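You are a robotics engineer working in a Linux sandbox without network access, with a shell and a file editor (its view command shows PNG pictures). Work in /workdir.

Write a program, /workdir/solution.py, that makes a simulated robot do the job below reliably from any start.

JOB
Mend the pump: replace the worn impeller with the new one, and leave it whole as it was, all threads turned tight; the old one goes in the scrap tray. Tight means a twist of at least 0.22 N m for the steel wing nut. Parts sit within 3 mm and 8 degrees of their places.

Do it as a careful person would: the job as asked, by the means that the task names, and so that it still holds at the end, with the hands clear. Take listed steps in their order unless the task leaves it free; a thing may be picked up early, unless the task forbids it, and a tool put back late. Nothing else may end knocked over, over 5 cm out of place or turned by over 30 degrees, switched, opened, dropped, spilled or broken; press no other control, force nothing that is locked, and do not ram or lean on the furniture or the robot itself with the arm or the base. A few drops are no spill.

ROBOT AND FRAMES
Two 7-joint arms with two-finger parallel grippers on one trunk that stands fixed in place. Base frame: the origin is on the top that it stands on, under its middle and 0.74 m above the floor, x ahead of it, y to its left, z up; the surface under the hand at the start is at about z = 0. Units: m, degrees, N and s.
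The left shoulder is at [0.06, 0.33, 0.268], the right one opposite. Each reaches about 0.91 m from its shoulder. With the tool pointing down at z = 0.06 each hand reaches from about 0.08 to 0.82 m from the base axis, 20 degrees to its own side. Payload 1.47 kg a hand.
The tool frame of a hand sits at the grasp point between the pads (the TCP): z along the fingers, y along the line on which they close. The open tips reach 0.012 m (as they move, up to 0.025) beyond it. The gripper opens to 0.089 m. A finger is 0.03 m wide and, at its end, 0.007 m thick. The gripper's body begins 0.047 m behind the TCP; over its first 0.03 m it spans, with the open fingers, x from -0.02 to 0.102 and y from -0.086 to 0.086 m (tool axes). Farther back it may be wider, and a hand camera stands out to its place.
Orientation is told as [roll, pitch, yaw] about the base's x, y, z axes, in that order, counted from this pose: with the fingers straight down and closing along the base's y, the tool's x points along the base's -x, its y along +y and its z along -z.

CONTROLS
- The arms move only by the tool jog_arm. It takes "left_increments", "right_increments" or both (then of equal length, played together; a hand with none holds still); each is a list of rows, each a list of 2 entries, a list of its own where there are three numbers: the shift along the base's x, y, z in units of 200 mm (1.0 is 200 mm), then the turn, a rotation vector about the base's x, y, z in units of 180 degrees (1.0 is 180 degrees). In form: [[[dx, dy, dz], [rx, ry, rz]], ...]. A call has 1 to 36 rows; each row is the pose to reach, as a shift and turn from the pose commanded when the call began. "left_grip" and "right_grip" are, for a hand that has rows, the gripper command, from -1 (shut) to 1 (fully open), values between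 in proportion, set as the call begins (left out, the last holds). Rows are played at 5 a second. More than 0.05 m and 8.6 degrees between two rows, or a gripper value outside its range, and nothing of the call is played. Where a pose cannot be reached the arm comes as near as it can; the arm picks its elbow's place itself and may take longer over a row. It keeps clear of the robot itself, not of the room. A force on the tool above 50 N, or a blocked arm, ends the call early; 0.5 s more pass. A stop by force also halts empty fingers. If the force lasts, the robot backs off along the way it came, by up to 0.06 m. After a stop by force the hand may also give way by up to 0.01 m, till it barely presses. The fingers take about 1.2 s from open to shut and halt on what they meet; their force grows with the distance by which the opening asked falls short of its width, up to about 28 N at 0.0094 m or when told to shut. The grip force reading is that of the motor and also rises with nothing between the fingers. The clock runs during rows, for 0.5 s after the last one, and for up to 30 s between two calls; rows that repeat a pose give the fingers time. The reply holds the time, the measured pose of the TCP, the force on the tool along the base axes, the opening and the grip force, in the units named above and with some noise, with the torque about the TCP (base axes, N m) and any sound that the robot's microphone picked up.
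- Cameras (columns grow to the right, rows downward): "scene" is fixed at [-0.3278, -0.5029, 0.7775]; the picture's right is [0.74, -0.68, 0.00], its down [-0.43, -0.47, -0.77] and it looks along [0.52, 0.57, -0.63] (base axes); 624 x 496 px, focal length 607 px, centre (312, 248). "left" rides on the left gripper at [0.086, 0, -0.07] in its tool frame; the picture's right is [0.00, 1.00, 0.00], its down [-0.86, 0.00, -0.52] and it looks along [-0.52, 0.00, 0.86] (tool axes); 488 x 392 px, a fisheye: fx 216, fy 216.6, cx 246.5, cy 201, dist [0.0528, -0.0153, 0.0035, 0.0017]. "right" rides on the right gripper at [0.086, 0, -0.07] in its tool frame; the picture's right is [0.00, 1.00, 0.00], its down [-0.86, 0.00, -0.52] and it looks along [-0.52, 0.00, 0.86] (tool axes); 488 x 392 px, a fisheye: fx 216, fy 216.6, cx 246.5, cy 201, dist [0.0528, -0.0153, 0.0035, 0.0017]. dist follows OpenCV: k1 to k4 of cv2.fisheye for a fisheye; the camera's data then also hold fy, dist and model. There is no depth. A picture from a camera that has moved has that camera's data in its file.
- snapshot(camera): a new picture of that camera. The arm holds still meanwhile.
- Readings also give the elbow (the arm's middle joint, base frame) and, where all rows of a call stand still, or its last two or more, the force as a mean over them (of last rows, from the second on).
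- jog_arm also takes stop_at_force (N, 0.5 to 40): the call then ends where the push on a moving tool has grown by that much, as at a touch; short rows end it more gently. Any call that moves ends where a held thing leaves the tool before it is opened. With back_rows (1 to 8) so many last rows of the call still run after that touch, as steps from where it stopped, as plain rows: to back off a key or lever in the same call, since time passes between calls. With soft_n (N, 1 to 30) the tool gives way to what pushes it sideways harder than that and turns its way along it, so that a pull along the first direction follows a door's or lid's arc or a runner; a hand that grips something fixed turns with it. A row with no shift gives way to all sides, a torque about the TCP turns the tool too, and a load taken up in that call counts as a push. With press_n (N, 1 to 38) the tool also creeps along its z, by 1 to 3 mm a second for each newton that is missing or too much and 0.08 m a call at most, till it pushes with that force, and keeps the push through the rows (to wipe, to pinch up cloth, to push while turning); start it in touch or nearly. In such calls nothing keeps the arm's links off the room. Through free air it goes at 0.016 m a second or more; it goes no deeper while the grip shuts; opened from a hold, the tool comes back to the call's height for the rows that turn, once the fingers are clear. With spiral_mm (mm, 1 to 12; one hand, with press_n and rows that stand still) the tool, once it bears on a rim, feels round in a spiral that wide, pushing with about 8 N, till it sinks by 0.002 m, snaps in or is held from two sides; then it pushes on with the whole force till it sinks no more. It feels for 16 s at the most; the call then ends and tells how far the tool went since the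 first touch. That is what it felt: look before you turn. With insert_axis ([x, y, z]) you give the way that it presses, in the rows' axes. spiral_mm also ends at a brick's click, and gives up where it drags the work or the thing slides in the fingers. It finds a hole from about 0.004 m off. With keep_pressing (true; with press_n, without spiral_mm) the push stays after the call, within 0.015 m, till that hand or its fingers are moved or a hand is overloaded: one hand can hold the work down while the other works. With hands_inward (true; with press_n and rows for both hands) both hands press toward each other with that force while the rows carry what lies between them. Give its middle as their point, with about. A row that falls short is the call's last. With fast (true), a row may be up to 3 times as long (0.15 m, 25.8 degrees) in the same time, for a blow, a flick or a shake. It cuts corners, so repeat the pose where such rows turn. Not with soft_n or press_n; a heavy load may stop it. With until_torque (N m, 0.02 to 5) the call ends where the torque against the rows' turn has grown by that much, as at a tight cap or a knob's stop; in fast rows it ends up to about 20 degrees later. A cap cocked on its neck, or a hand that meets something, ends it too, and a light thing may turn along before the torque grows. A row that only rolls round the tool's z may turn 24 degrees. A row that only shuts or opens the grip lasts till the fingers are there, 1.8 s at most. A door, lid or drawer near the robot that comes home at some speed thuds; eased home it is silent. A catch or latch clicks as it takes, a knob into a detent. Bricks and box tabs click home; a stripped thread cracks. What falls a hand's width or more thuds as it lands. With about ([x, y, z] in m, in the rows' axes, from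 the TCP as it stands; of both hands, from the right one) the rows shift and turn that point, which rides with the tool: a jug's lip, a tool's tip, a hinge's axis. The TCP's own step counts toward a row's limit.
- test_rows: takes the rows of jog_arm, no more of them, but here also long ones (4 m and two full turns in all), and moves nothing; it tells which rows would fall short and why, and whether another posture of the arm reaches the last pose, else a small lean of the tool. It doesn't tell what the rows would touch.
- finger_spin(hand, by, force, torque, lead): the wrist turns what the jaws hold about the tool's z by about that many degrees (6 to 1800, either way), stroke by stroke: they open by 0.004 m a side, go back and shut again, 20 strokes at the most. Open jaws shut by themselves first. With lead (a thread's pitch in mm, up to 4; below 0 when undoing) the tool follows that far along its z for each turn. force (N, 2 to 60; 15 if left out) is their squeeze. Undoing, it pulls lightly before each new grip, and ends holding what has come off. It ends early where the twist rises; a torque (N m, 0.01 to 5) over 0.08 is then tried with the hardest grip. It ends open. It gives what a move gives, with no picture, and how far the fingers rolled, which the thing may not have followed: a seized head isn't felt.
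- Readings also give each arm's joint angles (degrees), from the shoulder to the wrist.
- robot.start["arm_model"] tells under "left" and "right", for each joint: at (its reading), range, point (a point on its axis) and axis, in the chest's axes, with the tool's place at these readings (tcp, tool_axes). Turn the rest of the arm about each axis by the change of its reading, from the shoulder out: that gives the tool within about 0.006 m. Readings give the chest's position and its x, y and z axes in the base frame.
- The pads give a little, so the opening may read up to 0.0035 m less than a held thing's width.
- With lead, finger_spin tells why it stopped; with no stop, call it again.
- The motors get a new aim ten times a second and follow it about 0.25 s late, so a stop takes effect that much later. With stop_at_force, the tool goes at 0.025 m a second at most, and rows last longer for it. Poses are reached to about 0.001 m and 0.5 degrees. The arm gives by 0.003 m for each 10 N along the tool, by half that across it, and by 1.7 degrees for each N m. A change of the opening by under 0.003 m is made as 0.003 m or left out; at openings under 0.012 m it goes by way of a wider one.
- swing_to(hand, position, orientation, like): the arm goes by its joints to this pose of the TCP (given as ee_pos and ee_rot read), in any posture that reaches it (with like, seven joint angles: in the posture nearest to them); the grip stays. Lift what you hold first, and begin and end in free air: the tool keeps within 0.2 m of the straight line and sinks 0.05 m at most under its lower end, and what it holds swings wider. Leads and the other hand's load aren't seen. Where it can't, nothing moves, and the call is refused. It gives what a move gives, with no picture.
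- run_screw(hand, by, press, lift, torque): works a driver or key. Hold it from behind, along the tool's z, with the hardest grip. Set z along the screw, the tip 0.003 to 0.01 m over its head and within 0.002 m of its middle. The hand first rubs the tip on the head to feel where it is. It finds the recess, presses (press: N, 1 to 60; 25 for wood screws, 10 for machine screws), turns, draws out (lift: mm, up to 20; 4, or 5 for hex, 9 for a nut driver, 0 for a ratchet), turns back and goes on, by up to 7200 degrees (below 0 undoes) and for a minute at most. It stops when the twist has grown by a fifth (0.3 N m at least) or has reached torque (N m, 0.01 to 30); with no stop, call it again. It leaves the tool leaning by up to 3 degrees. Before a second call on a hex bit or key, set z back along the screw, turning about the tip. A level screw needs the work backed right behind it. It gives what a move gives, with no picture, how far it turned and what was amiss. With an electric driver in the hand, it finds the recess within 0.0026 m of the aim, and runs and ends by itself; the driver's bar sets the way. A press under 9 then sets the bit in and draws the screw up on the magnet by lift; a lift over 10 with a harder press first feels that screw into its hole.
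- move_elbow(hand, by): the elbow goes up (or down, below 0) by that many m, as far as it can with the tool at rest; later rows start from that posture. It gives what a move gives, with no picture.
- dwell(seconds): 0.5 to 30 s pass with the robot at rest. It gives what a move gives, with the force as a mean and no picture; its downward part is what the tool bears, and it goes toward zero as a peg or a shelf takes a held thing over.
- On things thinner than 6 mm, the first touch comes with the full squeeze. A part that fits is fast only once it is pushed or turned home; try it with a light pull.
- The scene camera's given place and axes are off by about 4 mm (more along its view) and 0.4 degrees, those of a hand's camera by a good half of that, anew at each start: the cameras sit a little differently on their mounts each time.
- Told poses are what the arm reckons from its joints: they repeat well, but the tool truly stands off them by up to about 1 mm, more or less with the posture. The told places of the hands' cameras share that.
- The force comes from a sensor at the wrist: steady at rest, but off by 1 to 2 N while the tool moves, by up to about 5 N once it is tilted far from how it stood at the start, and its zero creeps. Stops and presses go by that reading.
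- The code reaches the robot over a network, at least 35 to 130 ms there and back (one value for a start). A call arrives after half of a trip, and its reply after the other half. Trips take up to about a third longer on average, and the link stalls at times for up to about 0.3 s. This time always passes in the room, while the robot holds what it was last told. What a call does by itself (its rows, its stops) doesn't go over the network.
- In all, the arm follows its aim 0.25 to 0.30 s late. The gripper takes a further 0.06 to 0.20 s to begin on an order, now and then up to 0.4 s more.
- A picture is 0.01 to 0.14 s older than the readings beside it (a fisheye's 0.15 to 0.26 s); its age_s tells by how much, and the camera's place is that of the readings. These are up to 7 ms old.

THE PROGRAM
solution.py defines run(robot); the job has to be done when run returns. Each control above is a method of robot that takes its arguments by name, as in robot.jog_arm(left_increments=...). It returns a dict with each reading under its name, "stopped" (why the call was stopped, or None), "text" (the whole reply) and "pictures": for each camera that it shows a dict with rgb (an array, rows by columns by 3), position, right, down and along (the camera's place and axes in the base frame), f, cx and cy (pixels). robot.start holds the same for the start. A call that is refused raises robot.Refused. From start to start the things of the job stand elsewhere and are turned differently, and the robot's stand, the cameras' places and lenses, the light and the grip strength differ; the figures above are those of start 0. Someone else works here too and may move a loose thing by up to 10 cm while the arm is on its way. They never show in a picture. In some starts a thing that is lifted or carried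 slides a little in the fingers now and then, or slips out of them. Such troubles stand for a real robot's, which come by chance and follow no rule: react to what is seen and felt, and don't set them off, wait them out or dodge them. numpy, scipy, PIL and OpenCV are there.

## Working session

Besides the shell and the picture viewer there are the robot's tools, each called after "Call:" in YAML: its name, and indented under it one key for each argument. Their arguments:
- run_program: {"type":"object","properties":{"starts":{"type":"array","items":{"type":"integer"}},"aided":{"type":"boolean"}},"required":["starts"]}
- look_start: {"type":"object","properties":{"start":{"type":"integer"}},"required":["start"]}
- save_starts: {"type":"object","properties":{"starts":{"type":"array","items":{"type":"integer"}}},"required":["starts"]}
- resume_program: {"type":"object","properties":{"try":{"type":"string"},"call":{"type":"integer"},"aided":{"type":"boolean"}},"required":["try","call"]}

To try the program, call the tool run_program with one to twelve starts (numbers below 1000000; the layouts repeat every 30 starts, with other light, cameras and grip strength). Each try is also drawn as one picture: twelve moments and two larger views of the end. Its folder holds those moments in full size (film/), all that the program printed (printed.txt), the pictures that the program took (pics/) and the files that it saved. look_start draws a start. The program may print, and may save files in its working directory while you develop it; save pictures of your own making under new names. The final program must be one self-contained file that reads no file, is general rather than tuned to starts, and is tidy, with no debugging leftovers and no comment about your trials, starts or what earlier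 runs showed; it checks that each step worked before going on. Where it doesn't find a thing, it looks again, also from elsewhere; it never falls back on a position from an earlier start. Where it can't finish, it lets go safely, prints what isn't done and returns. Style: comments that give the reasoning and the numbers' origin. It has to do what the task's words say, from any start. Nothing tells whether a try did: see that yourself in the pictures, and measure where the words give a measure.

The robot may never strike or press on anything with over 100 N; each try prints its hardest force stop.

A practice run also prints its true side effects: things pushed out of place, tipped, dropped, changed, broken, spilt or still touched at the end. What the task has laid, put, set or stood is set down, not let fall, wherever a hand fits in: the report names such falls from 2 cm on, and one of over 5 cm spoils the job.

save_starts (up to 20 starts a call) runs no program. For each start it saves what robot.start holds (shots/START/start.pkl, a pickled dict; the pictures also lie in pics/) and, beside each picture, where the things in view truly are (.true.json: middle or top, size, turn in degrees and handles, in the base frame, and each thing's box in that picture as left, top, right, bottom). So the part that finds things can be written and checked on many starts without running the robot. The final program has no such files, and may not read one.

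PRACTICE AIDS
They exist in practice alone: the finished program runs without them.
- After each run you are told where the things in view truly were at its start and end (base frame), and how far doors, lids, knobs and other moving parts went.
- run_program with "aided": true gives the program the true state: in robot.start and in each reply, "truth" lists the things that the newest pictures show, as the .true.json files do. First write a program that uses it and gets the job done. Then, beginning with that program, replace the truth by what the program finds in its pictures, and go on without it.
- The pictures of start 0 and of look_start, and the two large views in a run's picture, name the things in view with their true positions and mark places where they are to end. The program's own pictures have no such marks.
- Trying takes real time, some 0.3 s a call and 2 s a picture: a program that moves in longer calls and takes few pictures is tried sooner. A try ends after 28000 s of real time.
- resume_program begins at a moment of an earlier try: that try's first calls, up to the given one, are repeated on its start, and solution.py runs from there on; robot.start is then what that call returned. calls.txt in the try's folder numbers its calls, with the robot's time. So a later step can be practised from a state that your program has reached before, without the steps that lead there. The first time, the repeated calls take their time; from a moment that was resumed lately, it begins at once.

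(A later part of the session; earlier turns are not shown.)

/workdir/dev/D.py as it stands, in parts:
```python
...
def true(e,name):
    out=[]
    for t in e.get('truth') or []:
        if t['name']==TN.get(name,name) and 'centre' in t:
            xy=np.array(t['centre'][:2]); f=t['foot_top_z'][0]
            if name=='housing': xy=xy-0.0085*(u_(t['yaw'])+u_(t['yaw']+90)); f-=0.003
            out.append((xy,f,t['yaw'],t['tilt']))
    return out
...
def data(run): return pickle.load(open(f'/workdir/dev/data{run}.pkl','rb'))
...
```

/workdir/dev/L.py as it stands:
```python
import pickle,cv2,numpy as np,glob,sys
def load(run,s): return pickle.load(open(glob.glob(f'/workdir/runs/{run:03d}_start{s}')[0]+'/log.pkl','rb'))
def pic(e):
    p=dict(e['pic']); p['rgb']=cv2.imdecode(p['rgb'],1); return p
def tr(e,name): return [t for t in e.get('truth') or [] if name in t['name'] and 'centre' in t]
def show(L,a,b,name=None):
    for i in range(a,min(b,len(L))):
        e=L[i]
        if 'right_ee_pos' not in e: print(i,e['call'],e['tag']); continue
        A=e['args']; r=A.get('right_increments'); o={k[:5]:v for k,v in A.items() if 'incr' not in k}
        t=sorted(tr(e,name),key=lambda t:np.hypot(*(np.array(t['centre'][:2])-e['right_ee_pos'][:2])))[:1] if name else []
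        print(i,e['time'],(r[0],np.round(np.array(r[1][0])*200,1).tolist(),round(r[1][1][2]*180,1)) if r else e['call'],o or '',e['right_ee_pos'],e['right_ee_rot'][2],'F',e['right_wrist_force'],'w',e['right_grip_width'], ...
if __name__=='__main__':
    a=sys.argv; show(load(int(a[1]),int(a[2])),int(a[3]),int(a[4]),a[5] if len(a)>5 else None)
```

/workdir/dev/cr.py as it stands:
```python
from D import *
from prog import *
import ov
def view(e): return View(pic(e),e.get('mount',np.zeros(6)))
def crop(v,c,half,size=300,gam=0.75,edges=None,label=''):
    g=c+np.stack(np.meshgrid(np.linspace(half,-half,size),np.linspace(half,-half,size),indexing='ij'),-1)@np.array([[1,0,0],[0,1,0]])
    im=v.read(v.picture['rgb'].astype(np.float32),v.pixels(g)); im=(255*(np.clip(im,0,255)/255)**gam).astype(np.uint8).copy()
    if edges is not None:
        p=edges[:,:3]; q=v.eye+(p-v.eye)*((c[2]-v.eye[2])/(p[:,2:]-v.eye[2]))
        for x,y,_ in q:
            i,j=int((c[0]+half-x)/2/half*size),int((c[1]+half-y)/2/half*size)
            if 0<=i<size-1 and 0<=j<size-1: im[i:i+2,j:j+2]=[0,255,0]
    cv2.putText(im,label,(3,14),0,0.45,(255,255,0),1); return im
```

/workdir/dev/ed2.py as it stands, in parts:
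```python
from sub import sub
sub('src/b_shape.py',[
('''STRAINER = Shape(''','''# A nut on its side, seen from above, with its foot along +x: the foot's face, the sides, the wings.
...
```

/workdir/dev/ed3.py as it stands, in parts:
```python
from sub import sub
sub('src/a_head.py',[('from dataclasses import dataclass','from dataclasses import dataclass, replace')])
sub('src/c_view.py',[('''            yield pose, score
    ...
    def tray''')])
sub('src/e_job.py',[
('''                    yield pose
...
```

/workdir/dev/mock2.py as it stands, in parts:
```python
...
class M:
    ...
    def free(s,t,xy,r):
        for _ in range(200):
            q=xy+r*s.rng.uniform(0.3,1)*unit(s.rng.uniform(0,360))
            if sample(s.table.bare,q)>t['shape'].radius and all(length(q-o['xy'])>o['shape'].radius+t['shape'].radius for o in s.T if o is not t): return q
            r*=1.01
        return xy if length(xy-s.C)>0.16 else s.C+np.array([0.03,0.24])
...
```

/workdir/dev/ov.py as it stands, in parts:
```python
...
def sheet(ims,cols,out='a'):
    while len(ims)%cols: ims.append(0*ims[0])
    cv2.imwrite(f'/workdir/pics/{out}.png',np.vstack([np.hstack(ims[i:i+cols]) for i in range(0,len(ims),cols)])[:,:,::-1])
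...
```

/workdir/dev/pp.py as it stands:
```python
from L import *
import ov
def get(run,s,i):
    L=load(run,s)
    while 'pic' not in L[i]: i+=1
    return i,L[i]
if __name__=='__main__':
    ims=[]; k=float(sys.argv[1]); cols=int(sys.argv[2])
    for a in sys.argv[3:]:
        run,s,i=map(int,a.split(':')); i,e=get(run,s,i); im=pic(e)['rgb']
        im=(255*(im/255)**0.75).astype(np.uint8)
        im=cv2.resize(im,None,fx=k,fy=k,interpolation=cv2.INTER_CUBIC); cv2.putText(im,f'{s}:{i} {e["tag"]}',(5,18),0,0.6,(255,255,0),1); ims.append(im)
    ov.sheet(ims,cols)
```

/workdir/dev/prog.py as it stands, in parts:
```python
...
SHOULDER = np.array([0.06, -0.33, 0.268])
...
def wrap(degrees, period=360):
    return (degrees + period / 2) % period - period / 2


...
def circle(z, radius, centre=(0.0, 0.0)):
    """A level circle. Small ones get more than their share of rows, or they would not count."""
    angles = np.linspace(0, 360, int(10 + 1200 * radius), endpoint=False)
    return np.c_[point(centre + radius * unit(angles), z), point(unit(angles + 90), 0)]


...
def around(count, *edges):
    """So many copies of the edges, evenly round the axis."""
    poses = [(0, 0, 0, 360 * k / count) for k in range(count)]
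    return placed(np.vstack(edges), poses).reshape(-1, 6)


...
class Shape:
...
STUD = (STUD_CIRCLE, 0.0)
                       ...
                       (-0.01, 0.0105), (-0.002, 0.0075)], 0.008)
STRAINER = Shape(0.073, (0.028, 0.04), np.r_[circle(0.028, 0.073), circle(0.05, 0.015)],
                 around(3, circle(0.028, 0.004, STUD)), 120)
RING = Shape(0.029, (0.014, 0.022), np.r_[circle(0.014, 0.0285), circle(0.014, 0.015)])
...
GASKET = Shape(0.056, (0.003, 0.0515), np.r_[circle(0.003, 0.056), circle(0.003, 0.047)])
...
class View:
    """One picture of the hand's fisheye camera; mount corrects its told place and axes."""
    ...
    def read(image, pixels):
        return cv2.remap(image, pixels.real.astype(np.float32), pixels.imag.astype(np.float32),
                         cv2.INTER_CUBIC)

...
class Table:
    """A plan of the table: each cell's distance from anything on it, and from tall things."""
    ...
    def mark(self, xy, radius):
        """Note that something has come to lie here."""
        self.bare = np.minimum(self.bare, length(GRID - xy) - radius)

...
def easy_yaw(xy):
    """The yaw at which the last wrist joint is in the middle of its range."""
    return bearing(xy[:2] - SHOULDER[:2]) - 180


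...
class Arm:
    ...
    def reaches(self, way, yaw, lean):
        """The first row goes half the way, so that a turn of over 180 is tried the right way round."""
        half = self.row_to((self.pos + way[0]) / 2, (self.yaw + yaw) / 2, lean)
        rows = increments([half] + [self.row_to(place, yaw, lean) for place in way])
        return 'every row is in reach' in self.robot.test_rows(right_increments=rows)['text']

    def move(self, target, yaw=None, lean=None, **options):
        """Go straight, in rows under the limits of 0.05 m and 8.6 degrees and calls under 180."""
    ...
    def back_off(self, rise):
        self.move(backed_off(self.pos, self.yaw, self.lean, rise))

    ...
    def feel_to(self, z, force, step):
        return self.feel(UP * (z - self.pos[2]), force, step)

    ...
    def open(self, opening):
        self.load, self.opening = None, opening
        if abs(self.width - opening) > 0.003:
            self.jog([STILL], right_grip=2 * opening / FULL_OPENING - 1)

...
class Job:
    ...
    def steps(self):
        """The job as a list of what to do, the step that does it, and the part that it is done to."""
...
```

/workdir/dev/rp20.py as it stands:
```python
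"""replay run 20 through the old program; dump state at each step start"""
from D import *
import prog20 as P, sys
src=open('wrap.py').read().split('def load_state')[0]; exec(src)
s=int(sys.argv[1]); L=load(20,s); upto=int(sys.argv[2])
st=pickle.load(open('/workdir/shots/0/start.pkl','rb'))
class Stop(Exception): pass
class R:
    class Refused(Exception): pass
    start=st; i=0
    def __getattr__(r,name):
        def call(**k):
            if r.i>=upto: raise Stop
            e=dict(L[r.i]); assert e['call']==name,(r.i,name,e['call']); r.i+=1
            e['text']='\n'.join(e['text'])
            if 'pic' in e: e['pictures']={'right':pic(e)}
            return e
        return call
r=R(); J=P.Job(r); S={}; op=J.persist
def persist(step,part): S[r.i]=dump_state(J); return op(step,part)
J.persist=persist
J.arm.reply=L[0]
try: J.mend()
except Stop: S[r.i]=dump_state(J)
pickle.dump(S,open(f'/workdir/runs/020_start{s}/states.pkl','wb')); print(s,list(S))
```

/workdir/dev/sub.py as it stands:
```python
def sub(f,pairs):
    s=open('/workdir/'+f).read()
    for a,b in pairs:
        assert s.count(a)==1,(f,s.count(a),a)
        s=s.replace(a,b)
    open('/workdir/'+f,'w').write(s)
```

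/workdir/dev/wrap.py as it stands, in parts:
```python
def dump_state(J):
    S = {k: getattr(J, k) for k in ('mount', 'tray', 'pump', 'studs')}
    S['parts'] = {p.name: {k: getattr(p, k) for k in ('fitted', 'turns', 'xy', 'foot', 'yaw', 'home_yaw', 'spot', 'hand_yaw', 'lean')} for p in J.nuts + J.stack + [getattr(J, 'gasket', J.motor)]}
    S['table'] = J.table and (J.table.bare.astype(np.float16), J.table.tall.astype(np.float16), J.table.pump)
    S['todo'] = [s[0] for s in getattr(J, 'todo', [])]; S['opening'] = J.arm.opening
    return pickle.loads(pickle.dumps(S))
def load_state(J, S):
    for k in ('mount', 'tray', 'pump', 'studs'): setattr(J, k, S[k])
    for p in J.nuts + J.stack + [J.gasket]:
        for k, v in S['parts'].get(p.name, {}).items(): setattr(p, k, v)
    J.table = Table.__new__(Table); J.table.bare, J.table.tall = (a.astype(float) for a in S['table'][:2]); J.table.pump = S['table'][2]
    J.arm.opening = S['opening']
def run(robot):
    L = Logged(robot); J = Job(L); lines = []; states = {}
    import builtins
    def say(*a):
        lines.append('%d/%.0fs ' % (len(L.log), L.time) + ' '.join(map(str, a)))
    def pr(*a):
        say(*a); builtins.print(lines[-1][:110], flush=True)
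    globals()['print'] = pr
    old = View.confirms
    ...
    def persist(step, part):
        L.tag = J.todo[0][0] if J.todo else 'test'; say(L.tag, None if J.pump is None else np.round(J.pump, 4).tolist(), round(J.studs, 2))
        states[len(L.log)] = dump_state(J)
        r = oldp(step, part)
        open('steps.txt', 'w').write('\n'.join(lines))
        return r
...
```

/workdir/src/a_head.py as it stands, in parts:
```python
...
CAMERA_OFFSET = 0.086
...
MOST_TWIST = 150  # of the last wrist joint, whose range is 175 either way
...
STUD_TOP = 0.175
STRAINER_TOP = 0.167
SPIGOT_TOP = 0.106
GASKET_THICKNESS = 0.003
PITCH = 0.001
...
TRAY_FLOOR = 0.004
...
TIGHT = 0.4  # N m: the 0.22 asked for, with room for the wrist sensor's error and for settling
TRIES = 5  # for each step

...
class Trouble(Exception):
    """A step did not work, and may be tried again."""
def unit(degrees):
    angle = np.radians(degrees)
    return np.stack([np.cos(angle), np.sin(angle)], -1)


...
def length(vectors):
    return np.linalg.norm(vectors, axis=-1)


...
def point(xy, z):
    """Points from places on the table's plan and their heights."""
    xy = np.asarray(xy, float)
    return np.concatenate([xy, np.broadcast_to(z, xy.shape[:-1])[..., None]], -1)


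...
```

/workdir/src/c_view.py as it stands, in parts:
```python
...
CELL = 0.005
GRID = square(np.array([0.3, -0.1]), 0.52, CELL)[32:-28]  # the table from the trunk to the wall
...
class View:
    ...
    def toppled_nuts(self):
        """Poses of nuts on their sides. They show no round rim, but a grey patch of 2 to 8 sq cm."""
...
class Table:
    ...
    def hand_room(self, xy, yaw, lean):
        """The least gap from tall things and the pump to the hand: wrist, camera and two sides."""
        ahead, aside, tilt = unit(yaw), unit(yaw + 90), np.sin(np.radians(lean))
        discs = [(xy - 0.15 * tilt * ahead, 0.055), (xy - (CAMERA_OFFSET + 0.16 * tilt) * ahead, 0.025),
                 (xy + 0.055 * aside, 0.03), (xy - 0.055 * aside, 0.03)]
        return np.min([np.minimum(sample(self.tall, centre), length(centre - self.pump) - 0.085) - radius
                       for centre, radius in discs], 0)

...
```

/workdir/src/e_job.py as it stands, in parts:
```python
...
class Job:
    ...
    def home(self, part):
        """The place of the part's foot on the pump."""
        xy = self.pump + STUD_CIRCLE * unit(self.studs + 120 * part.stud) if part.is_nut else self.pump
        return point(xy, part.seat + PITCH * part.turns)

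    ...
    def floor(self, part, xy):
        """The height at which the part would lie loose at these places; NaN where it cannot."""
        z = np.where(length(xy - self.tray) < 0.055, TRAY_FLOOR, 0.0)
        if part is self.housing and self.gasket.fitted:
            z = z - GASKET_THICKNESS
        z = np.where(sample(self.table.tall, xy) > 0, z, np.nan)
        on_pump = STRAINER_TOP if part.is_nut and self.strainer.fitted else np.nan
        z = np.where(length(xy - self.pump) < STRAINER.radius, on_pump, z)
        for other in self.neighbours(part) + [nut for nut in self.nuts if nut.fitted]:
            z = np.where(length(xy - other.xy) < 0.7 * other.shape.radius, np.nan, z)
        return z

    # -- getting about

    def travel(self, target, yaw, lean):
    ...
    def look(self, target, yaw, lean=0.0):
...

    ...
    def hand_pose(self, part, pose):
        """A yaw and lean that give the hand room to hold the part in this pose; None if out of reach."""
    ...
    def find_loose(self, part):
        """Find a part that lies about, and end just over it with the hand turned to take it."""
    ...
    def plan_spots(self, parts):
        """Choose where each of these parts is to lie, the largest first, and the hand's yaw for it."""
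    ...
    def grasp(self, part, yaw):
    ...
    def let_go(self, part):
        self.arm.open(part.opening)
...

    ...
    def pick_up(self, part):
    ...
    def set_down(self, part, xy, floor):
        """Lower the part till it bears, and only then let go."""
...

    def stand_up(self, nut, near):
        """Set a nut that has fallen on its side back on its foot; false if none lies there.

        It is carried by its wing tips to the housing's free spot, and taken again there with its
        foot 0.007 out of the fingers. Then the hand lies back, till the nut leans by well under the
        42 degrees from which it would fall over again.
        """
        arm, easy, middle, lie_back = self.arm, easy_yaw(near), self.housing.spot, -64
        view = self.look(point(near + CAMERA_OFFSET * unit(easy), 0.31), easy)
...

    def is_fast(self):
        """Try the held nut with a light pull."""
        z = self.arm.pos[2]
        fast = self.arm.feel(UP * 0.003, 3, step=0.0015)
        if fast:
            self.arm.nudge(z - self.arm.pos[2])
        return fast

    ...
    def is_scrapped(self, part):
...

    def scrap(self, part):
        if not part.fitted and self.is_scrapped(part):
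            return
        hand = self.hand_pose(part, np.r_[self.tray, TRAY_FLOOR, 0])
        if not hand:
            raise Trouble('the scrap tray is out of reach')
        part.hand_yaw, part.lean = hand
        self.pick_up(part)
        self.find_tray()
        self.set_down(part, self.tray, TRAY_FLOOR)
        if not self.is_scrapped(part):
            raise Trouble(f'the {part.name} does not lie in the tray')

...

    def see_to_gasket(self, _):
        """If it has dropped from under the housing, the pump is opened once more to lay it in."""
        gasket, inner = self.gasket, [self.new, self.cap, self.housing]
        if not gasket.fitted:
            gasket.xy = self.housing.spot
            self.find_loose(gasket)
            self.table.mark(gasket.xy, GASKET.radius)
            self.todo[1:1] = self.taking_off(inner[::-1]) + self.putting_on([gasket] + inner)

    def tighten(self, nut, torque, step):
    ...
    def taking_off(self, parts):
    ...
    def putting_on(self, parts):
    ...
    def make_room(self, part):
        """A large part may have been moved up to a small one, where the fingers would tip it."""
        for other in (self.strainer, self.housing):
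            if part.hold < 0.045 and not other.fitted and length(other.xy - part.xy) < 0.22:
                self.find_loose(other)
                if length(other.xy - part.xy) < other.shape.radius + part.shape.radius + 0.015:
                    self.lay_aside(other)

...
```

```bash
cd /workdir/dev && (python rp20.py 17 470 & python rp20.py 1 182 & python rp20.py 29 480 & wait) ; cat > rs.py <<'E'
"""python rs.py run start idx first last [python statements]"""
import sys,pickle,glob,base64,zlib
run,s,idx,first,last=sys.argv[1:6]; extra=sys.argv[6] if len(sys.argv)>6 else 'pass'
S=pickle.load(open(f'/workdir/runs/{int(run):03d}_start{s}/states.pkl','rb')); S=S[max(k for k in S if k<=int(idx))]
src=''.join(open(f).read() for f in sorted(glob.glob('/workdir/src/[a-e]_*.py')))
open('/workdir/dev/prog.py','w').write(src)
src+=open('/workdir/dev/harness.py').read()+open('/workdir/dev/wrap.py').read()
src+=f'''
import base64, zlib
STATE = pickle.loads(zlib.decompress(base64.b64decode({base64.b64encode(zlib.compress(pickle.dumps(S)))!r})))
def experiment(J, L):
    load_state(J, STATE)
    J.todo = list(J.steps()); names = [s[0] for s in J.todo]
    J.todo = J.todo[names.index({first!r}):names.index({last!r}) + 1]
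    {extra}
    while J.todo and J.persist(*J.todo[0][1:]): J.todo.pop(0)
    print('left', len(J.todo))
'''
open('/workdir/solution.py','w').write(src); compile(src,'s','exec'); print('ok',len(src))
E
python rs.py 20 17 469 'have the gasket under the housing' 'put on the first wing nut' 'J.gasket.fitted = False'
```

```text
Trouble: the second wing nut slipped out of the fingers
1 [1, 33, 112, 182]
Trouble: the hand did not get to [0.24 0.3  0.35]
Trouble: the hand did not get to [0.24 0.3  0.35]
Trouble: the hand did not get to [0.24 0.3  0.35]
Trouble: the hand did not get to [0.24 0.3  0.35]
Trouble: the hand did not get to [0.24  0.299 0.35 ]
29 [1, 33, 112, 188, 265, 286, 308, 357, 381, 409, 414, 437, 462, 480]
17 [1, 33, 114, 193, 268, 288, 309, 330, 353, 380, 385, 418, 445, 469, 470]
ok 102293
```

Call:
resume_program:
  try: "020_start17"
  call: 469
  aided: true

```text
start 17: the program ran to its end; ended at 749 s after 26 calls; force stops 0; side effects: none; picture: runs/023_start17/film.png
truly, at the start (base frame, m): pump gasket middle [0.175, 0.05, 0.101], turned -90.0 degrees; new impeller middle [0.136, -0.203, 0.013], turned 20.0 degrees; pump housing middle [0.184, 0.042, 0.129], turned -90.0 degrees; pump strainer middle [0.175, 0.05, 0.164], turned -90.0 degrees; steel wing nut middle [0.237, 0.05, 0.177], turned -90.0 degrees; steel wing nut middle [0.144, 0.104, 0.177], turned -90.0 degrees; steel wing nut middle [0.144, -0.004, 0.177], turned -90.0 degrees; scrap tray top [0.298, -0.19, 0.004], turned 114.0 degrees; pump leaflet middle [0.446, 0.214, 0.133], turned -89.0 degrees; scrap tray middle [0.298, -0.19, 0.014], turned -66.0 degrees; pump motor middle [0.175, 0.05, 0.088], turned -90.0 degrees; slide box middle [0.28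, -0.46, 0.01], turned -94.0 degrees
truly, at the end (base frame, m): pump gasket middle [0.216, 0.22, 0.001], turned -91.0 degrees; new impeller middle [0.176, 0.05, 0.125], turned 30.0 degrees; pump housing middle [0.185, 0.042, 0.126], turned -90.0 degrees; wear ring middle [0.451, -0.261, 0.007], turned -91.0 degrees; pump strainer middle [0.44, -0.11, 0.025], turned -90.0 degrees; impeller cap middle [0.175, 0.05, 0.145], turned -90.0 degrees; steel wing nut middle [0.31, -0.049, 0.01], turned -178.0 degrees; steel wing nut middle [0.349, -0.32, 0.01], turned -140.0 degrees; steel wing nut middle [0.42, -0.36, 0.01], turned -144.0 degrees; worn impeller middle [0.298, -0.192, 0.017], turned -90.0 degrees; scrap tray top [0.298, -0.19, 0.004], turned 114.0 degrees; pump motor middle [0.175, 0.05, 0.088], turned -90.0 degrees; pump leaflet middle [0.446, 0.214, 0.133], turned -89.0 degrees; scrap tray middle [0.298, -0.19, 0.014], turned -66.0 degrees
truly, parts that move: green mailer left inner wall turns from 90 (shut) to 0 (open) degrees: -0 at the start, -0 to -0 on the way, -0 at the end; green mailer left outer wall turns from 90 (shut) to 0 (open) degrees: -0 at the start, -0 to -0 on the way, -0 at the end
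7/731s Trouble: there is no room to lay the housing down
14/739s Trouble: there is no room to lay the housing down
18/743s Trouble: there is no room to lay the housing down
22/746s Trouble: there is no room to lay the housing down
26/749s Trouble: there is no room to lay the housing down
26/749s left 10
```

```bash
cd /workdir/dev && cat > pm.py <<'E'
from cr import *
exec(open('wrap.py').read().split('def run(')[0])
def planmap(S,label=''):
    b=S['table'][0].astype(float); t=S['table'][1].astype(float)
    im=np.zeros(b.shape+(3,),np.uint8); im[:]=(150,110,70); im[b<=0]=(90,90,90); im[t<=0]=(0,0,160)
    r=length(GRID-SHOULDER[:2]); im[(abs(r-0.62)<0.003)|(abs(r-0.24)<0.003)]=(255,255,255)
    im=cv2.resize(im[::-1,::-1],None,fx=3,fy=3,interpolation=cv2.INTER_NEAREST)
    def px(xy): return (int((GRID[-1,-1,1]-xy[1])/CELL*3),int((GRID[-1,-1,0]-xy[0])/CELL*3))
    R={'strainer':0.073,'wear ring':0.029,'housing':0.088,'impeller cap':0.009}
    for n,p in S['parts'].items():
        if p['spot'] is not None: cv2.circle(im,px(p['spot']),int(R.get(n,0.018)/CELL*3),(0,255,0),1)
    cv2.putText(im,label,(3,14),0,0.5,(255,255,0),1)
    return im
if __name__=='__main__':
    ims=[]
    for s in (17,29):
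        S=pickle.load(open(f'/workdir/runs/020_start{s}/states.pkl','rb')); ims.append(planmap(S[max(S)],str(s)))
    L=load(23,17); e=[e for e in L if 'pic' in e]
    print([(x.get('fits')) for x in e][:3])
    im=cv2.imread('/workdir/runs/023_start17/film.png'); print(im.shape)
    ov.sheet(ims,2)
E
python pm.py; ls /workdir/runs/023_start17/film | head -20
```

```text
[[('gasket', array([0.21614174, 0.22018469, 0.        , 0.        ]), 1.9584059857836191, True)], [('housing', array([0.17596791, 0.05124269, 0.1       , 0.        ]), 1.964616603981471, True)], [('housing', array([0.17608242, 0.05127356, 0.1       , 0.        ]), 1.9334237294874328, True)]]
(1000, 1280, 3)
00_534s.png
01_562s.png
02_562s.png
03_594s.png
04_625s.png
05_625s.png
06_658s.png
07_658s.png
08_696s.png
09_733s.png
10_733s.png
11_749s.png
```

View /workdir/pics/a.png

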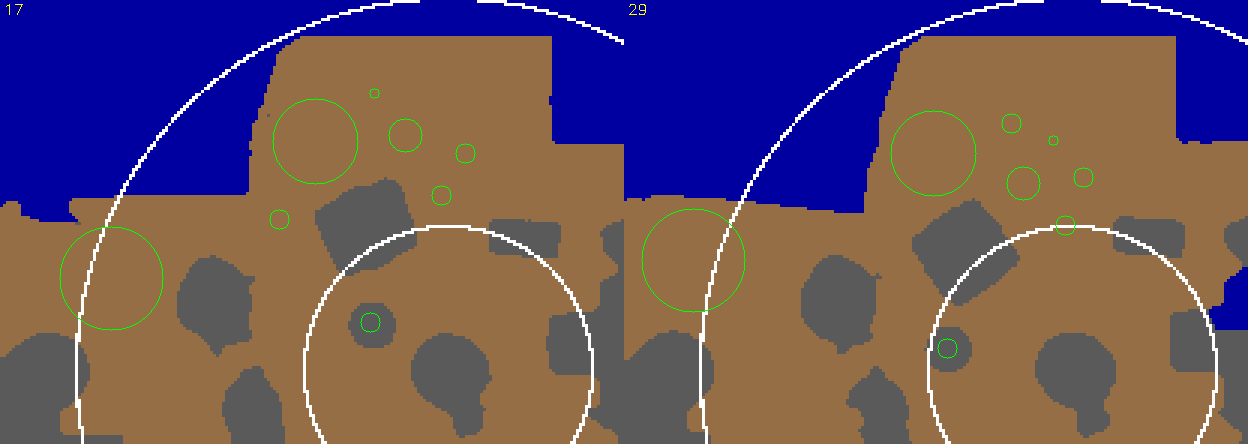

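```bash
cd /workdir/dev && cat > ed4.py <<'E'
from sub import sub
sub('src/a_head.py',[('''STRAINER_TOP = 0.167
''','''STRAINER_TOP = 0.167
PLATE = 0.028  # the top of the strainer's plate, over its foot
''')])
sub('src/b_shape.py',[('''STRAINER = Shape(0.073, (0.028, 0.04), np.r_[circle(0.028, 0.073), circle(0.05, 0.015)],
                 around(3, circle(0.028, 0.004, STUD)), 120)''','''STRAINER = Shape(0.073, (PLATE, 0.04), np.r_[circle(PLATE, 0.073), circle(0.05, 0.015)],
                 around(3, circle(PLATE, 0.004, STUD)), 120)''')])
sub('src/e_job.py',[
('''0.7 * other.shape.radius, np.nan, z)
        return z
''','''0.7 * other.shape.radius, np.nan, z)
        if part is self.gasket:
            z = np.where(length(xy - self.strainer.xy) < 0.03, PLATE, z)
        return z
'''),
('''    def scrap(self, part):
        if not part.fitted and self.is_scrapped(part):
            return
        hand = self.hand_pose(part, np.r_[self.tray, TRAY_FLOOR, 0])
        if not hand:
            raise Trouble('the scrap tray is out of reach')
        part.hand_yaw, part.lean = hand
        self.pick_up(part)
''','''    def pick_up_for(self, part, xy, floor):
        """Take the part in a way in which it can be set down at this place."""
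        hand = self.hand_pose(part, np.r_[xy, floor, 0])
        if not hand:
            raise Trouble(f'the place for the {part.name} is out of reach')
        part.hand_yaw, part.lean = hand
        self.pick_up(part)

    def scrap(self, part):
        if not part.fitted and self.is_scrapped(part):
            return
        self.pick_up_for(part, self.tray, TRAY_FLOOR)
'''),
('''    def see_to_gasket(self, _):''','''    def park_gasket(self, gasket):
        """It lies where the housing has to go, and the strainer's plate is the one sure free place."""
        self.find_loose(self.strainer)
        self.pick_up_for(gasket, self.strainer.xy, PLATE)
        self.set_down(gasket, self.strainer.xy, PLATE)
        self.find_loose(gasket)

    def see_to_gasket(self, _):'''),
('''            self.find_loose(gasket)
            self.table.mark(gasket.xy, GASKET.radius)
            self.todo[1:1] = self.taking_off(inner[::-1]) + self.putting_on([gasket] + inner)
''','''            self.todo[1:1] = [('pick up the gasket', self.park_gasket, gasket),
                              *self.taking_off(inner[::-1]), *self.putting_on([gasket] + inner)]
'''),
('if part.hold < 0.045 and not other.fitted','if part.shape.radius < 0.04 and not other.fitted'),
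])
E
python ed4.py; cat ../src/[a-e]_*.py > prog.py
for s in 2 3 15 18 21 23 24 25 27; do python rp20.py $s 34 >/dev/null & done; wait
cat > pl.py <<'E'
from pm import *
import copy
D=data(19); MM=pickle.load(open('m19.pkl','rb')); st=pickle.load(open('/workdir/shots/0/start.pkl','rb'))
class R: start=st
SS={}
for s in (1,2,3,15,17,18,21,23,24,25,27,29): SS[s]=pickle.load(open(f'/workdir/runs/020_start{s}/states.pkl','rb'))[33]
for k,S in D.items():
    C=true(S[4],'strainer')[0][0]; tray=true(S[2],'scrap tray')[0][0]; new=true(S[2],'new impeller')[0][0]
    J=Job(R()); J.pump=C; J.tray=tray; J.table=Table([View(pic(S[i]),MM[k]) for i in(0,1,2,3,4,6,8)],C,[(tray,0.1),(new,0.055)])
    for p in J.nuts+J.stack: p.xy=J.home(p)[:2]
    J.new.xy=new; SS[k]=dump_state(J)
pickle.dump(SS,open('surveys.pkl','wb'))
E
python pl.py; cat > pl2.py <<'E'
from pm import *
SS=pickle.load(open('surveys.pkl','rb')); st=pickle.load(open('/workdir/shots/0/start.pkl','rb'))
class R: start=st
ims=[]
for s,S in sorted(SS.items()):
    J=Job(R()); load_state(J,S); msg=''
    try: J.plan_spots(J.nuts+J.covers)
    except Trouble as t: msg=str(t)[23:]
    h=J.housing.spot
    im=planmap(dump_state(J),f'{s} {msg}')[20:,30:560]; ims.append(cv2.resize(im,None,fx=0.55,fy=0.55,interpolation=cv2.INTER_AREA)); cv2.putText(ims[-1],f'{s} {msg}',(3,14),0,0.5,(255,255,0),1)
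    if msg: print(s,msg)
ov.sheet(ims,5)
E
python pl2.py
```

```text
(no output)
```

View /workdir/pics/a.png

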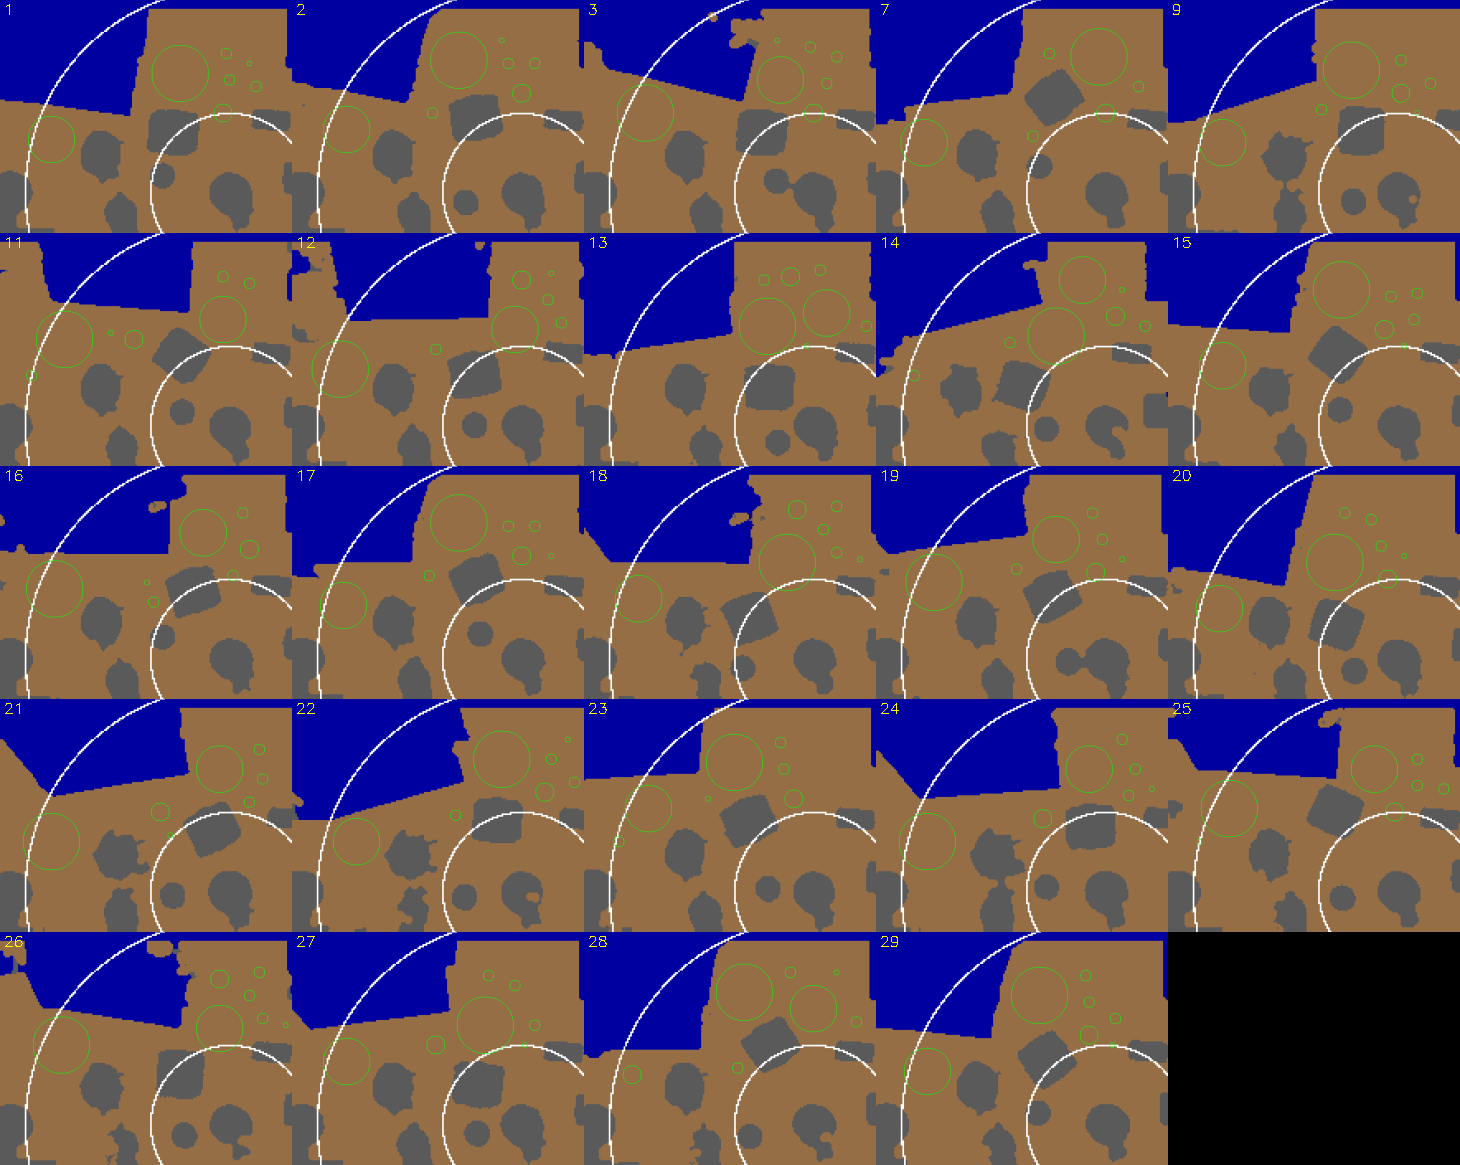

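```bash
cd /workdir/dev && cat > ed5.py <<'E'
s=open('/workdir/src/e_job.py').read()
a=s.index('    def stand_up(self'); b=s.index('    def is_fast(self')
s=s[:a]+'''    def place_to_lie_back(self):
        """A spot and a yaw for standing a nut up: where a large part is to lie, the table is free."""
        options = [(part.spot - 0.04 * unit(yaw), yaw) for part in (self.housing, self.strainer)
                   for yaw in easy_yaw(part.spot) + np.array([45, -45, 70, -70, 95, -95])]

        def room(option):
            spot, yaw = option
            return min(0.02, *self.table.hand_room(spot + np.outer([0.05, 0.15, 0.25], unit(yaw)), yaw, 0))

        for spot, yaw in sorted(options, key=room, reverse=True):
            if room((spot, yaw)) > -0.02 and self.arm.reaches(point([spot] * 2, [0.08, 0.03]), yaw, LYING_BACK):
                return spot, yaw
        raise Trouble('the hand has no room to stand a nut up')

    def stand_up(self, nut, near):
        """Set a nut that has fallen on its side back on its foot; false if none lies there.

        It is carried by its wing tips to a free spot, and taken again there with its foot 0.007 out
        of the fingers. Then the hand lies back and sets it down on the edge of its foot.
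        """
        arm, easy = self.arm, easy_yaw(near)
        view = self.look(point(near + CAMERA_OFFSET * unit(easy), 0.31), easy)
        pose = next((pose for pose in view.toppled_nuts() if length(pose[:2] - near) < 0.02), None)
        if pose is None:
            return False
        spot, yaw = self.place_to_lie_back()
        half_turn = max((half for half in (0, 180) if abs(wrap(pose[3] + half - easy)) < MOST_TWIST),
                        key=lambda half: self.table.hand_room(pose[:2], pose[3] + half, 0))
        lying = replace(nut, hold=0.026, width=0.034, opening=0.05, xy=pose[:2], foot=0.0, spot=spot,
                        hand_yaw=easy_yaw(spot) + wrap(yaw + half_turn - easy_yaw(spot)))
        self.grasp(lying, easy + wrap(pose[3] + half_turn - easy))
        self.set_down(lying, spot, 0.0)
        nut.xy = lying.xy = spot - 0.012 * unit(yaw)
        self.grasp(lying, yaw)
        arm.back_off(0.05)
        arm.move(arm.pos, yaw, LYING_BACK, stop_at_force=8)
        arm.feel_to(0.04, 4, step=0.005)
        arm.feel_to(0.025, 2.5, step=0.002)
        self.let_go(lying)
        arm.move(arm.pos, yaw, 0.0)
        nut.yaw = yaw + 90
        return True

'''+s[b:]
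open('/workdir/src/e_job.py','w').write(s)
from sub import sub
sub('src/a_head.py',[('''TRIES = 5''','''LYING_BACK = -64  # a lean that leaves a toppled nut 26 off upright; up to 42 it falls on its foot
TRIES = 5''')])
E
python ed5.py; python rs.py 20 17 469 'have the gasket under the housing' 'put on the first wing nut' 'J.gasket.fitted = False'
```

```text
ok 103254
```

Call:
resume_program:
  try: "020_start17"
  call: 469
  aided: true

```text
start 17: the program ran to its end; ended at 1351 s after 412 calls; force stops 0; side effects: none; picture: runs/024_start17/film.png
truly, at the start (base frame, m): pump gasket middle [0.175, 0.05, 0.101], turned -90.0 degrees; new impeller middle [0.136, -0.203, 0.013], turned 20.0 degrees; pump housing middle [0.184, 0.042, 0.129], turned -90.0 degrees; pump strainer middle [0.175, 0.05, 0.164], turned -90.0 degrees; steel wing nut middle [0.237, 0.05, 0.177], turned -90.0 degrees; steel wing nut middle [0.144, 0.104, 0.177], turned -90.0 degrees; steel wing nut middle [0.144, -0.004, 0.177], turned -90.0 degrees; scrap tray top [0.298, -0.19, 0.004], turned 114.0 degrees; pump leaflet middle [0.446, 0.214, 0.133], turned -89.0 degrees; scrap tray middle [0.298, -0.19, 0.014], turned -66.0 degrees; pump motor middle [0.175, 0.05, 0.088], turned -90.0 degrees; slide box middle [0.28, -0.46, 0.01], turned -94.0 degrees
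truly, at the end (base frame, m): pump gasket middle [0.323, 0.161, 0.025], turned 32.0 degrees; new impeller middle [0.176, 0.05, 0.125], turned 30.0 degrees; pump housing middle [0.185, 0.042, 0.126], turned -90.0 degrees; wear ring middle [0.451, -0.261, 0.007], turned -91.0 degrees; pump strainer middle [0.44, -0.11, 0.025], turned -90.0 degrees; impeller cap middle [0.175, 0.05, 0.145], turned -90.0 degrees; steel wing nut middle [0.31, -0.049, 0.01], turned -178.0 degrees; steel wing nut middle [0.349, -0.32, 0.01], turned -140.0 degrees; steel wing nut middle [0.42, -0.36, 0.01], turned -144.0 degrees; worn impeller middle [0.298, -0.192, 0.017], turned -90.0 degrees; scrap tray top [0.298, -0.19, 0.004], turned 114.0 degrees; pump leaflet middle [0.446, 0.214, 0.133], turned -89.0 degrees; pump motor middle [0.175, 0.05, 0.088], turned -90.0 degrees; scrap tray middle [0.298, -0.19, 0.014], turned -66.0 degrees
21/750s Trouble: the gasket slipped out of the fingers
120/898s Trouble: the gasket is not to be found
217/1051s Trouble: the gasket is not to be found
315/1203s Trouble: the gasket is not to be found
412/1351s Trouble: the gasket is not to be found
412/1351s left 11
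```

```bash
cd /workdir && python dev/L.py 24 17 12 24 gasket | cut -c1-260; python dev/pp.py 1.2 3 24:17:10 24:17:22 24:17:28
```

```text
12 738.7 (5, [-0.5, -1.1, -178.0], -0.2)  [0.2499, 0.1955, 0.1311] -130.0 F [-1.2, 0.6, -0.6] w 0.0281  ([0.216, 0.22], 0.0, -91.0, 0)
13 739.8 dwell {'secon': 0.5} [0.25, 0.1955, 0.1317] -130.1 F [-0.9, 0.5, -0.2] w 0.0281  ([0.216, 0.22], 0.0, -91.0, 0)
14 snapshot pick up the gasket
15 741.2 (2, [4.5, -7.5, -61.2], -0.0)  [0.2541, 0.1878, 0.0707] -130.0 F [-0.5, 0.4, 0.2] w 0.0281  ([0.216, 0.22], 0.0, -91.0, 0)
16 743.8 (10, [0.4, 0.2, -45.2], 0.0) {'stop_': 5} [0.2541, 0.1881, 0.0259] -130.0 F [-0.9, 0.6, 0.0] w 0.0281  ([0.216, 0.22], 0.0, -91.0, 0)
17 744.6 (1, [0.3, -0.1, -0.3], -0.1)  [0.2541, 0.1879, 0.0257] -130.0 F [-0.9, 0.6, 0.0] w 0.0281  ([0.216, 0.22], 0.0, -91.0, 0)
18 746.1 (1, [0.0, 0.0, 0.0], 0.0) {'right': -1} [0.2547, 0.1888, 0.0255] -130.0 F [-0.7, 0.5, 0.0] w 0.0112  ([0.216, 0.221], 0.0, -91.0, 0)
19 748.3 (8, [0.0, 0.0, 285.0], -0.0)  [0.2546, 0.1879, 0.3105] -129.9 F [-1.0, 0.4, -0.4] w 0.0112  ([0.216, 0.22], 0.284, -91.0, 1)
20 749.7 (10, [224.1, -329.2, 0.0], 0.0)  [0.3317, 0.0742, 0.3102] -129.8 F [-0.8, 0.7, -0.4] w 0.0 ['heard: thud', ' the held thing left the too'] ([0.314, 0.176], -0.019, 36.0, 113)
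21 751.1 (1, [0.0, 0.0, 0.0], 0.0) {'right': -0.3707865168539325} [0.332, 0.0741, 0.3106] -130.0 F [-0.9, 0.5, -0.3] w 0.0281  ([0.323, 0.161], -0.009, 32.0, 155)
22 751.9 (1, [0.0, 0.0, 0.0], 0.0)  [0.332, 0.0741, 0.3107] -130.0 F [-0.9, 0.5, -0.2] w 0.0281  ([0.323, 0.161], -0.009, 32.0, 155)
23 753.3 (1, [0.0, 0.0, 0.0], 0.0) {'right': 0.4831460674157304} [0.3317, 0.0743, 0.3106] -129.9 F [-0.8, 0.5, -0.1] w 0.066  ([0.323, 0.161], -0.009, 32.0, 155)
```

View /workdir/pics/a.png

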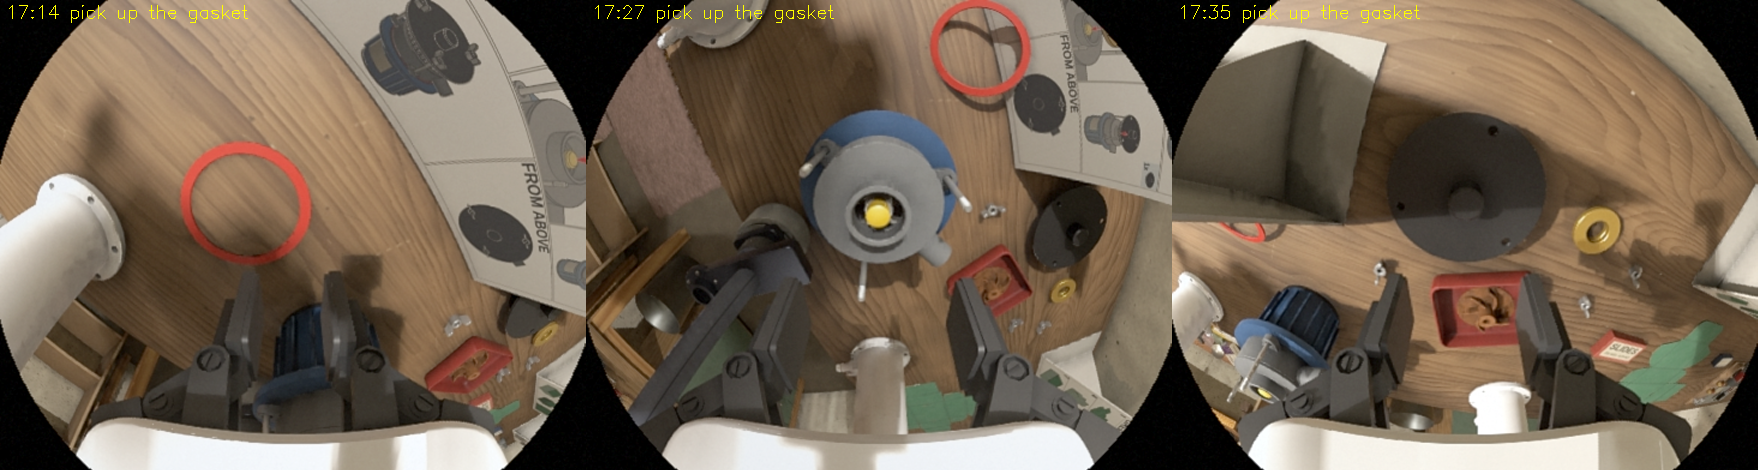

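```bash
cd /workdir/dev && cat > sl.py <<'E'
from D import *
import sys
# per carry: change of the held part's place in the hand
for run in map(int,sys.argv[1:]):
  for d in sorted(glob.glob(f'/workdir/runs/{run:03d}_start*')):
    s=int(d.split('start')[1]); L=load(run,s); o=[]; held=None; n=0
    for i,e in enumerate(L):
        if 'right_ee_pos' not in e: continue
        p=np.array(e['right_ee_pos']); g=e['args'].get('right_grip')
        def rel(name):
            ts=[t for t in e.get('truth') or [] if 'centre' in t and (name is None and t['name'] not in('pump motor','scrap tray') and ('gasket' in t['name'])==(e['right_grip_width']<0.0125) or t['name']==name)]
            if not ts: return None
            t=min(ts,key=lambda t:np.linalg.norm(np.array(t['centre'])-p+[0,0,0.022])); return t['name'],t['foot_top_z'][0]-p[2],t['tilt']
        if g==-1: held=rel(None) if e['right_grip_width']>0.005 else None; t0=e['time']; z0=p[2]; lifted=False; flagged=False
        elif g is not None: held=None
        elif held:
            if not lifted and p[2]>z0+0.015: lifted=True; n+=1
            if 'left the tool' in ' '.join(e['text']): o.append(('OUT',held[0][-8:],i,n,round(e['time']-t0,1),round(p[2],2))); held=None; continue
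            r=rel(held[0])
            if r and not flagged and abs(r[1]-held[1])>0.0028 and abs(e['right_wrist_force'][2])<2.5: o.append(('slid',held[0][-8:],i,n,round((r[1]-held[1])*1e3,1),r[2])); flagged=True
    print(run,s,n,o)
E
python sl.py 19 20 24| sed 's/np.float[0-9]*//g' | cut -c1-300
```

```text
19 11 17 [('slid', 'ller cap', 322, 6, (-82.0), 0)]
19 12 7 [('slid', 'ller cap', 325, 6, (-82.6), 0)]
19 13 16 [('slid', 'ller cap', 323, 6, (-84.0), 0)]
19 14 18 [('slid', 'ller cap', 323, 6, (-81.9), 0), ('slid', 'ller cap', 459, 10, (3.6), 0)]
19 16 14 [('slid', 'ller cap', 330, 6, (-83.3), 0), ('OUT', ' housing', 497, 12, 1.3, (0.14)), ('slid', ' housing', 569, 14, (-3.6), 3)]
19 19 16 [('slid', 'ller cap', 324, 6, (-83.2), 0)]
19 20 17 [('OUT', 'ear ring', 312, 5, 5.7, (0.31)), ('slid', 'ller cap', 347, 7, (-84.0), 0)]
19 22 17 [('slid', 'ller cap', 331, 6, (-83.3), 0), ('slid', 'impeller', 375, 8, (-2.8), 0), ('OUT', 'strainer', 545, 13, 4.0, (0.32))]
19 26 7 [('slid', 'ller cap', 335, 6, (-85.1), 0)]
19 28 15 [('slid', 'ller cap', 319, 6, (-83.8), 0)]
19 7 1 [('OUT', 'wing nut', 107, 1, 13.9, (0.04))]
19 9 16 [('slid', 'ller cap', 321, 6, (-82.4), 0)]
20 1 17 [('OUT', 'wing nut', 181, 2, 8.7, (0.31)), ('slid', 'ller cap', 380, 7, (-82.0), 0)]
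20 15 6 [('slid', 'ller cap', 327, 6, (-84.5), 0)]
20 17 16 [('slid', 'ller cap', 318, 6, (-82.8), 0), ('slid', 'ear ring', 516, 12, (4.2), 0)]
20 18 15 [('slid', 'ller cap', 320, 6, (-83.3), 0), ('OUT', ' housing', 445, 11, 1.9, (0.27))]
20 2 16 [('slid', 'ller cap', 325, 6, (-82.7), 0)]
20 21 17 [('slid', 'ller cap', 329, 6, (88.1), 0)]
20 23 16 [('slid', 'ller cap', 321, 6, (-83.8), 0)]
20 24 17 [('slid', 'ller cap', 323, 6, (-82.8), 0), ('slid', 'strainer', 536, 13, (-15.3), 10)]
20 25 13 [('slid', 'ller cap', 318, 6, (-82.3), 0)]
20 27 16 [('slid', 'ller cap', 314, 6, (-82.6), 0)]
20 29 15 [('slid', 'ller cap', 318, 6, (-82.9), 0)]
20 3 16 [('slid', 'ller cap', 326, 6, (-84.1), 0)]
24 17 1 [('OUT', 'p gasket', 20, 1, 3.6, (0.31))]
```

```bash
cd /workdir && python dev/L.py 20 24 532 548 strainer | cut -c1-230; grep Trouble runs/020_start24/steps.txt
```

```text
532 838.3 (1, [-0.3, 0.3, 0.1], -0.0)  [0.1768, -0.0022, 0.2162] -138.5 F [0.4, -0.1, -1.1] w 0.0296  ([0.175, -0.004], 0.159, -86.0, 0)
533 840.0 (9, [-0.0, -0.0, -24.2], 0.0) {'stop_': 4} [0.1763, -0.0015, 0.2086] -138.5 F [0.3, 0.0, 0.8] w 0.0296 [' the force on the tool chang'] ([0.175, -0.003], 0.151, -86.0, 0)
534 857.3 (2, [0.0, 0.0, 0.0], 0.0) {'press': 8, 'spira': 3, 'inser': [0, 0, -1]} [0.1758, -0.001, 0.2079] -138.9 F [4.4, -7.1, 9.7] w 0.0296 ['the right tool went since th'] ([0.174, -0.002], 0.151, -85.0, 0)
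535 858.4 (6, [-0.0, -0.0, -15.9], 0.0) {'stop_': 4} [0.1752, -0.0001, 0.2079] -138.9 F [0.6, -0.9, 1.9] w 0.0296 [' the force on the tool chang'] ([0.173, -0.002], 0.151, -85.0, 0)
536 868.7 (2, [0.0, 0.0, 0.0], 0.0) {'press': 8, 'spira': 3, 'inser': [0, 0, -1]} [0.1706, -0.0015, 0.2034] -139.4 F [-0.1, -0.6, 0.3] w 0.0296 ['the right tool went since th', ' it sank and bears again, or'] ([0.17, 0.001], 0.131
537 869.9 (4, [-0.0, -0.0, -11.4], 0.0) {'stop_': 4} [0.171, -0.0014, 0.2033] -139.5 F [0.0, -0.6, 0.5] w 0.0296 [' the force on the tool chang'] ([0.17, 0.001], 0.131, -84.0, 9)
538 871.1 (3, [0.0, 0.0, 12.7], 0.0) {'stop_': 20} [0.1709, -0.0019, 0.2159] -139.5 F [0.2, -0.4, -1.0] w 0.0296  ([0.17, 0.0], 0.144, -84.0, 9)
539 872.6 (4, [-6.7, -5.7, 126.1], -0.3)  [0.1637, -0.0074, 0.342] -139.3 F [0.2, -0.3, -1.2] w 0.0296  ([0.164, -0.007], 0.272, -84.0, 8)
540 876.1 (10, [267.2, -271.4, -0.0], -3.3)  [0.4304, -0.278, 0.3429] -142.6 F [0.3, -0.4, -0.9] w 0.0296  ([0.429, -0.278], 0.28, -88.0, 4)
541 878.8 (6, [0.5, -0.8, -220.9], 0.0)  [0.4319, -0.2789, 0.1206] -142.6 F [0.1, -0.3, -1.0] w 0.0296  ([0.43, -0.279], 0.058, -88.0, 4)
542 881.7 (9, [-0.0, -0.0, -51.6], 0.0) {'stop_': 4} [0.432, -0.2791, 0.0686] -142.6 F [0.2, -0.2, -1.0] w 0.0296  ([0.431, -0.279], 0.006, -88.0, 4)
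543 883.7 (9, [-0.0, -0.0, -16.6], 0.0) {'stop_': 2.5} [0.4322, -0.2798, 0.0596] -142.7 F [0.1, -0.4, 0.2] w 0.0296 [' the force on the tool chang'] ([0.431, -0.28], -0.003, -88.0, 4)
544 885.2 (1, [0.0, 0.0, 0.0], 0.0) {'right': 0.12359550561797761} [0.4322, -0.2797, 0.0595] -142.6 F [0.2, -0.3, 0.0] w 0.0496  ([0.428, -0.28], 0.0, -87.0, 0)
545 886.3 (2, [0.0, 0.0, 45.0], -0.0)  [0.4314, -0.2792, 0.1045] -142.6 F [0.3, -0.4, -0.1] w 0.0496  ([0.428, -0.28], 0.0, -87.0, 0)
546 887.5 (1, [0.0, 0.0, 0.0], 0.0) {'right': 0.6179775280898876} [0.4314, -0.2791, 0.1044] -142.6 F [0.3, -0.3, -0.2] w 0.0716  ([0.428, -0.28], 0.0, -87.0, 0)
547 889.4 (6, [0.0, 0.0, 205.6], 0.0)  [0.432, -0.2791, 0.3104] -142.6 F [0.3, -0.2, -0.2] w 0.0716  ([0.428, -0.28], 0.0, -87.0, 0)
538/870s Trouble: the strainer does not go on
586/959s Trouble: the fingers shut to 0.0 m, not on the first wing nut
```

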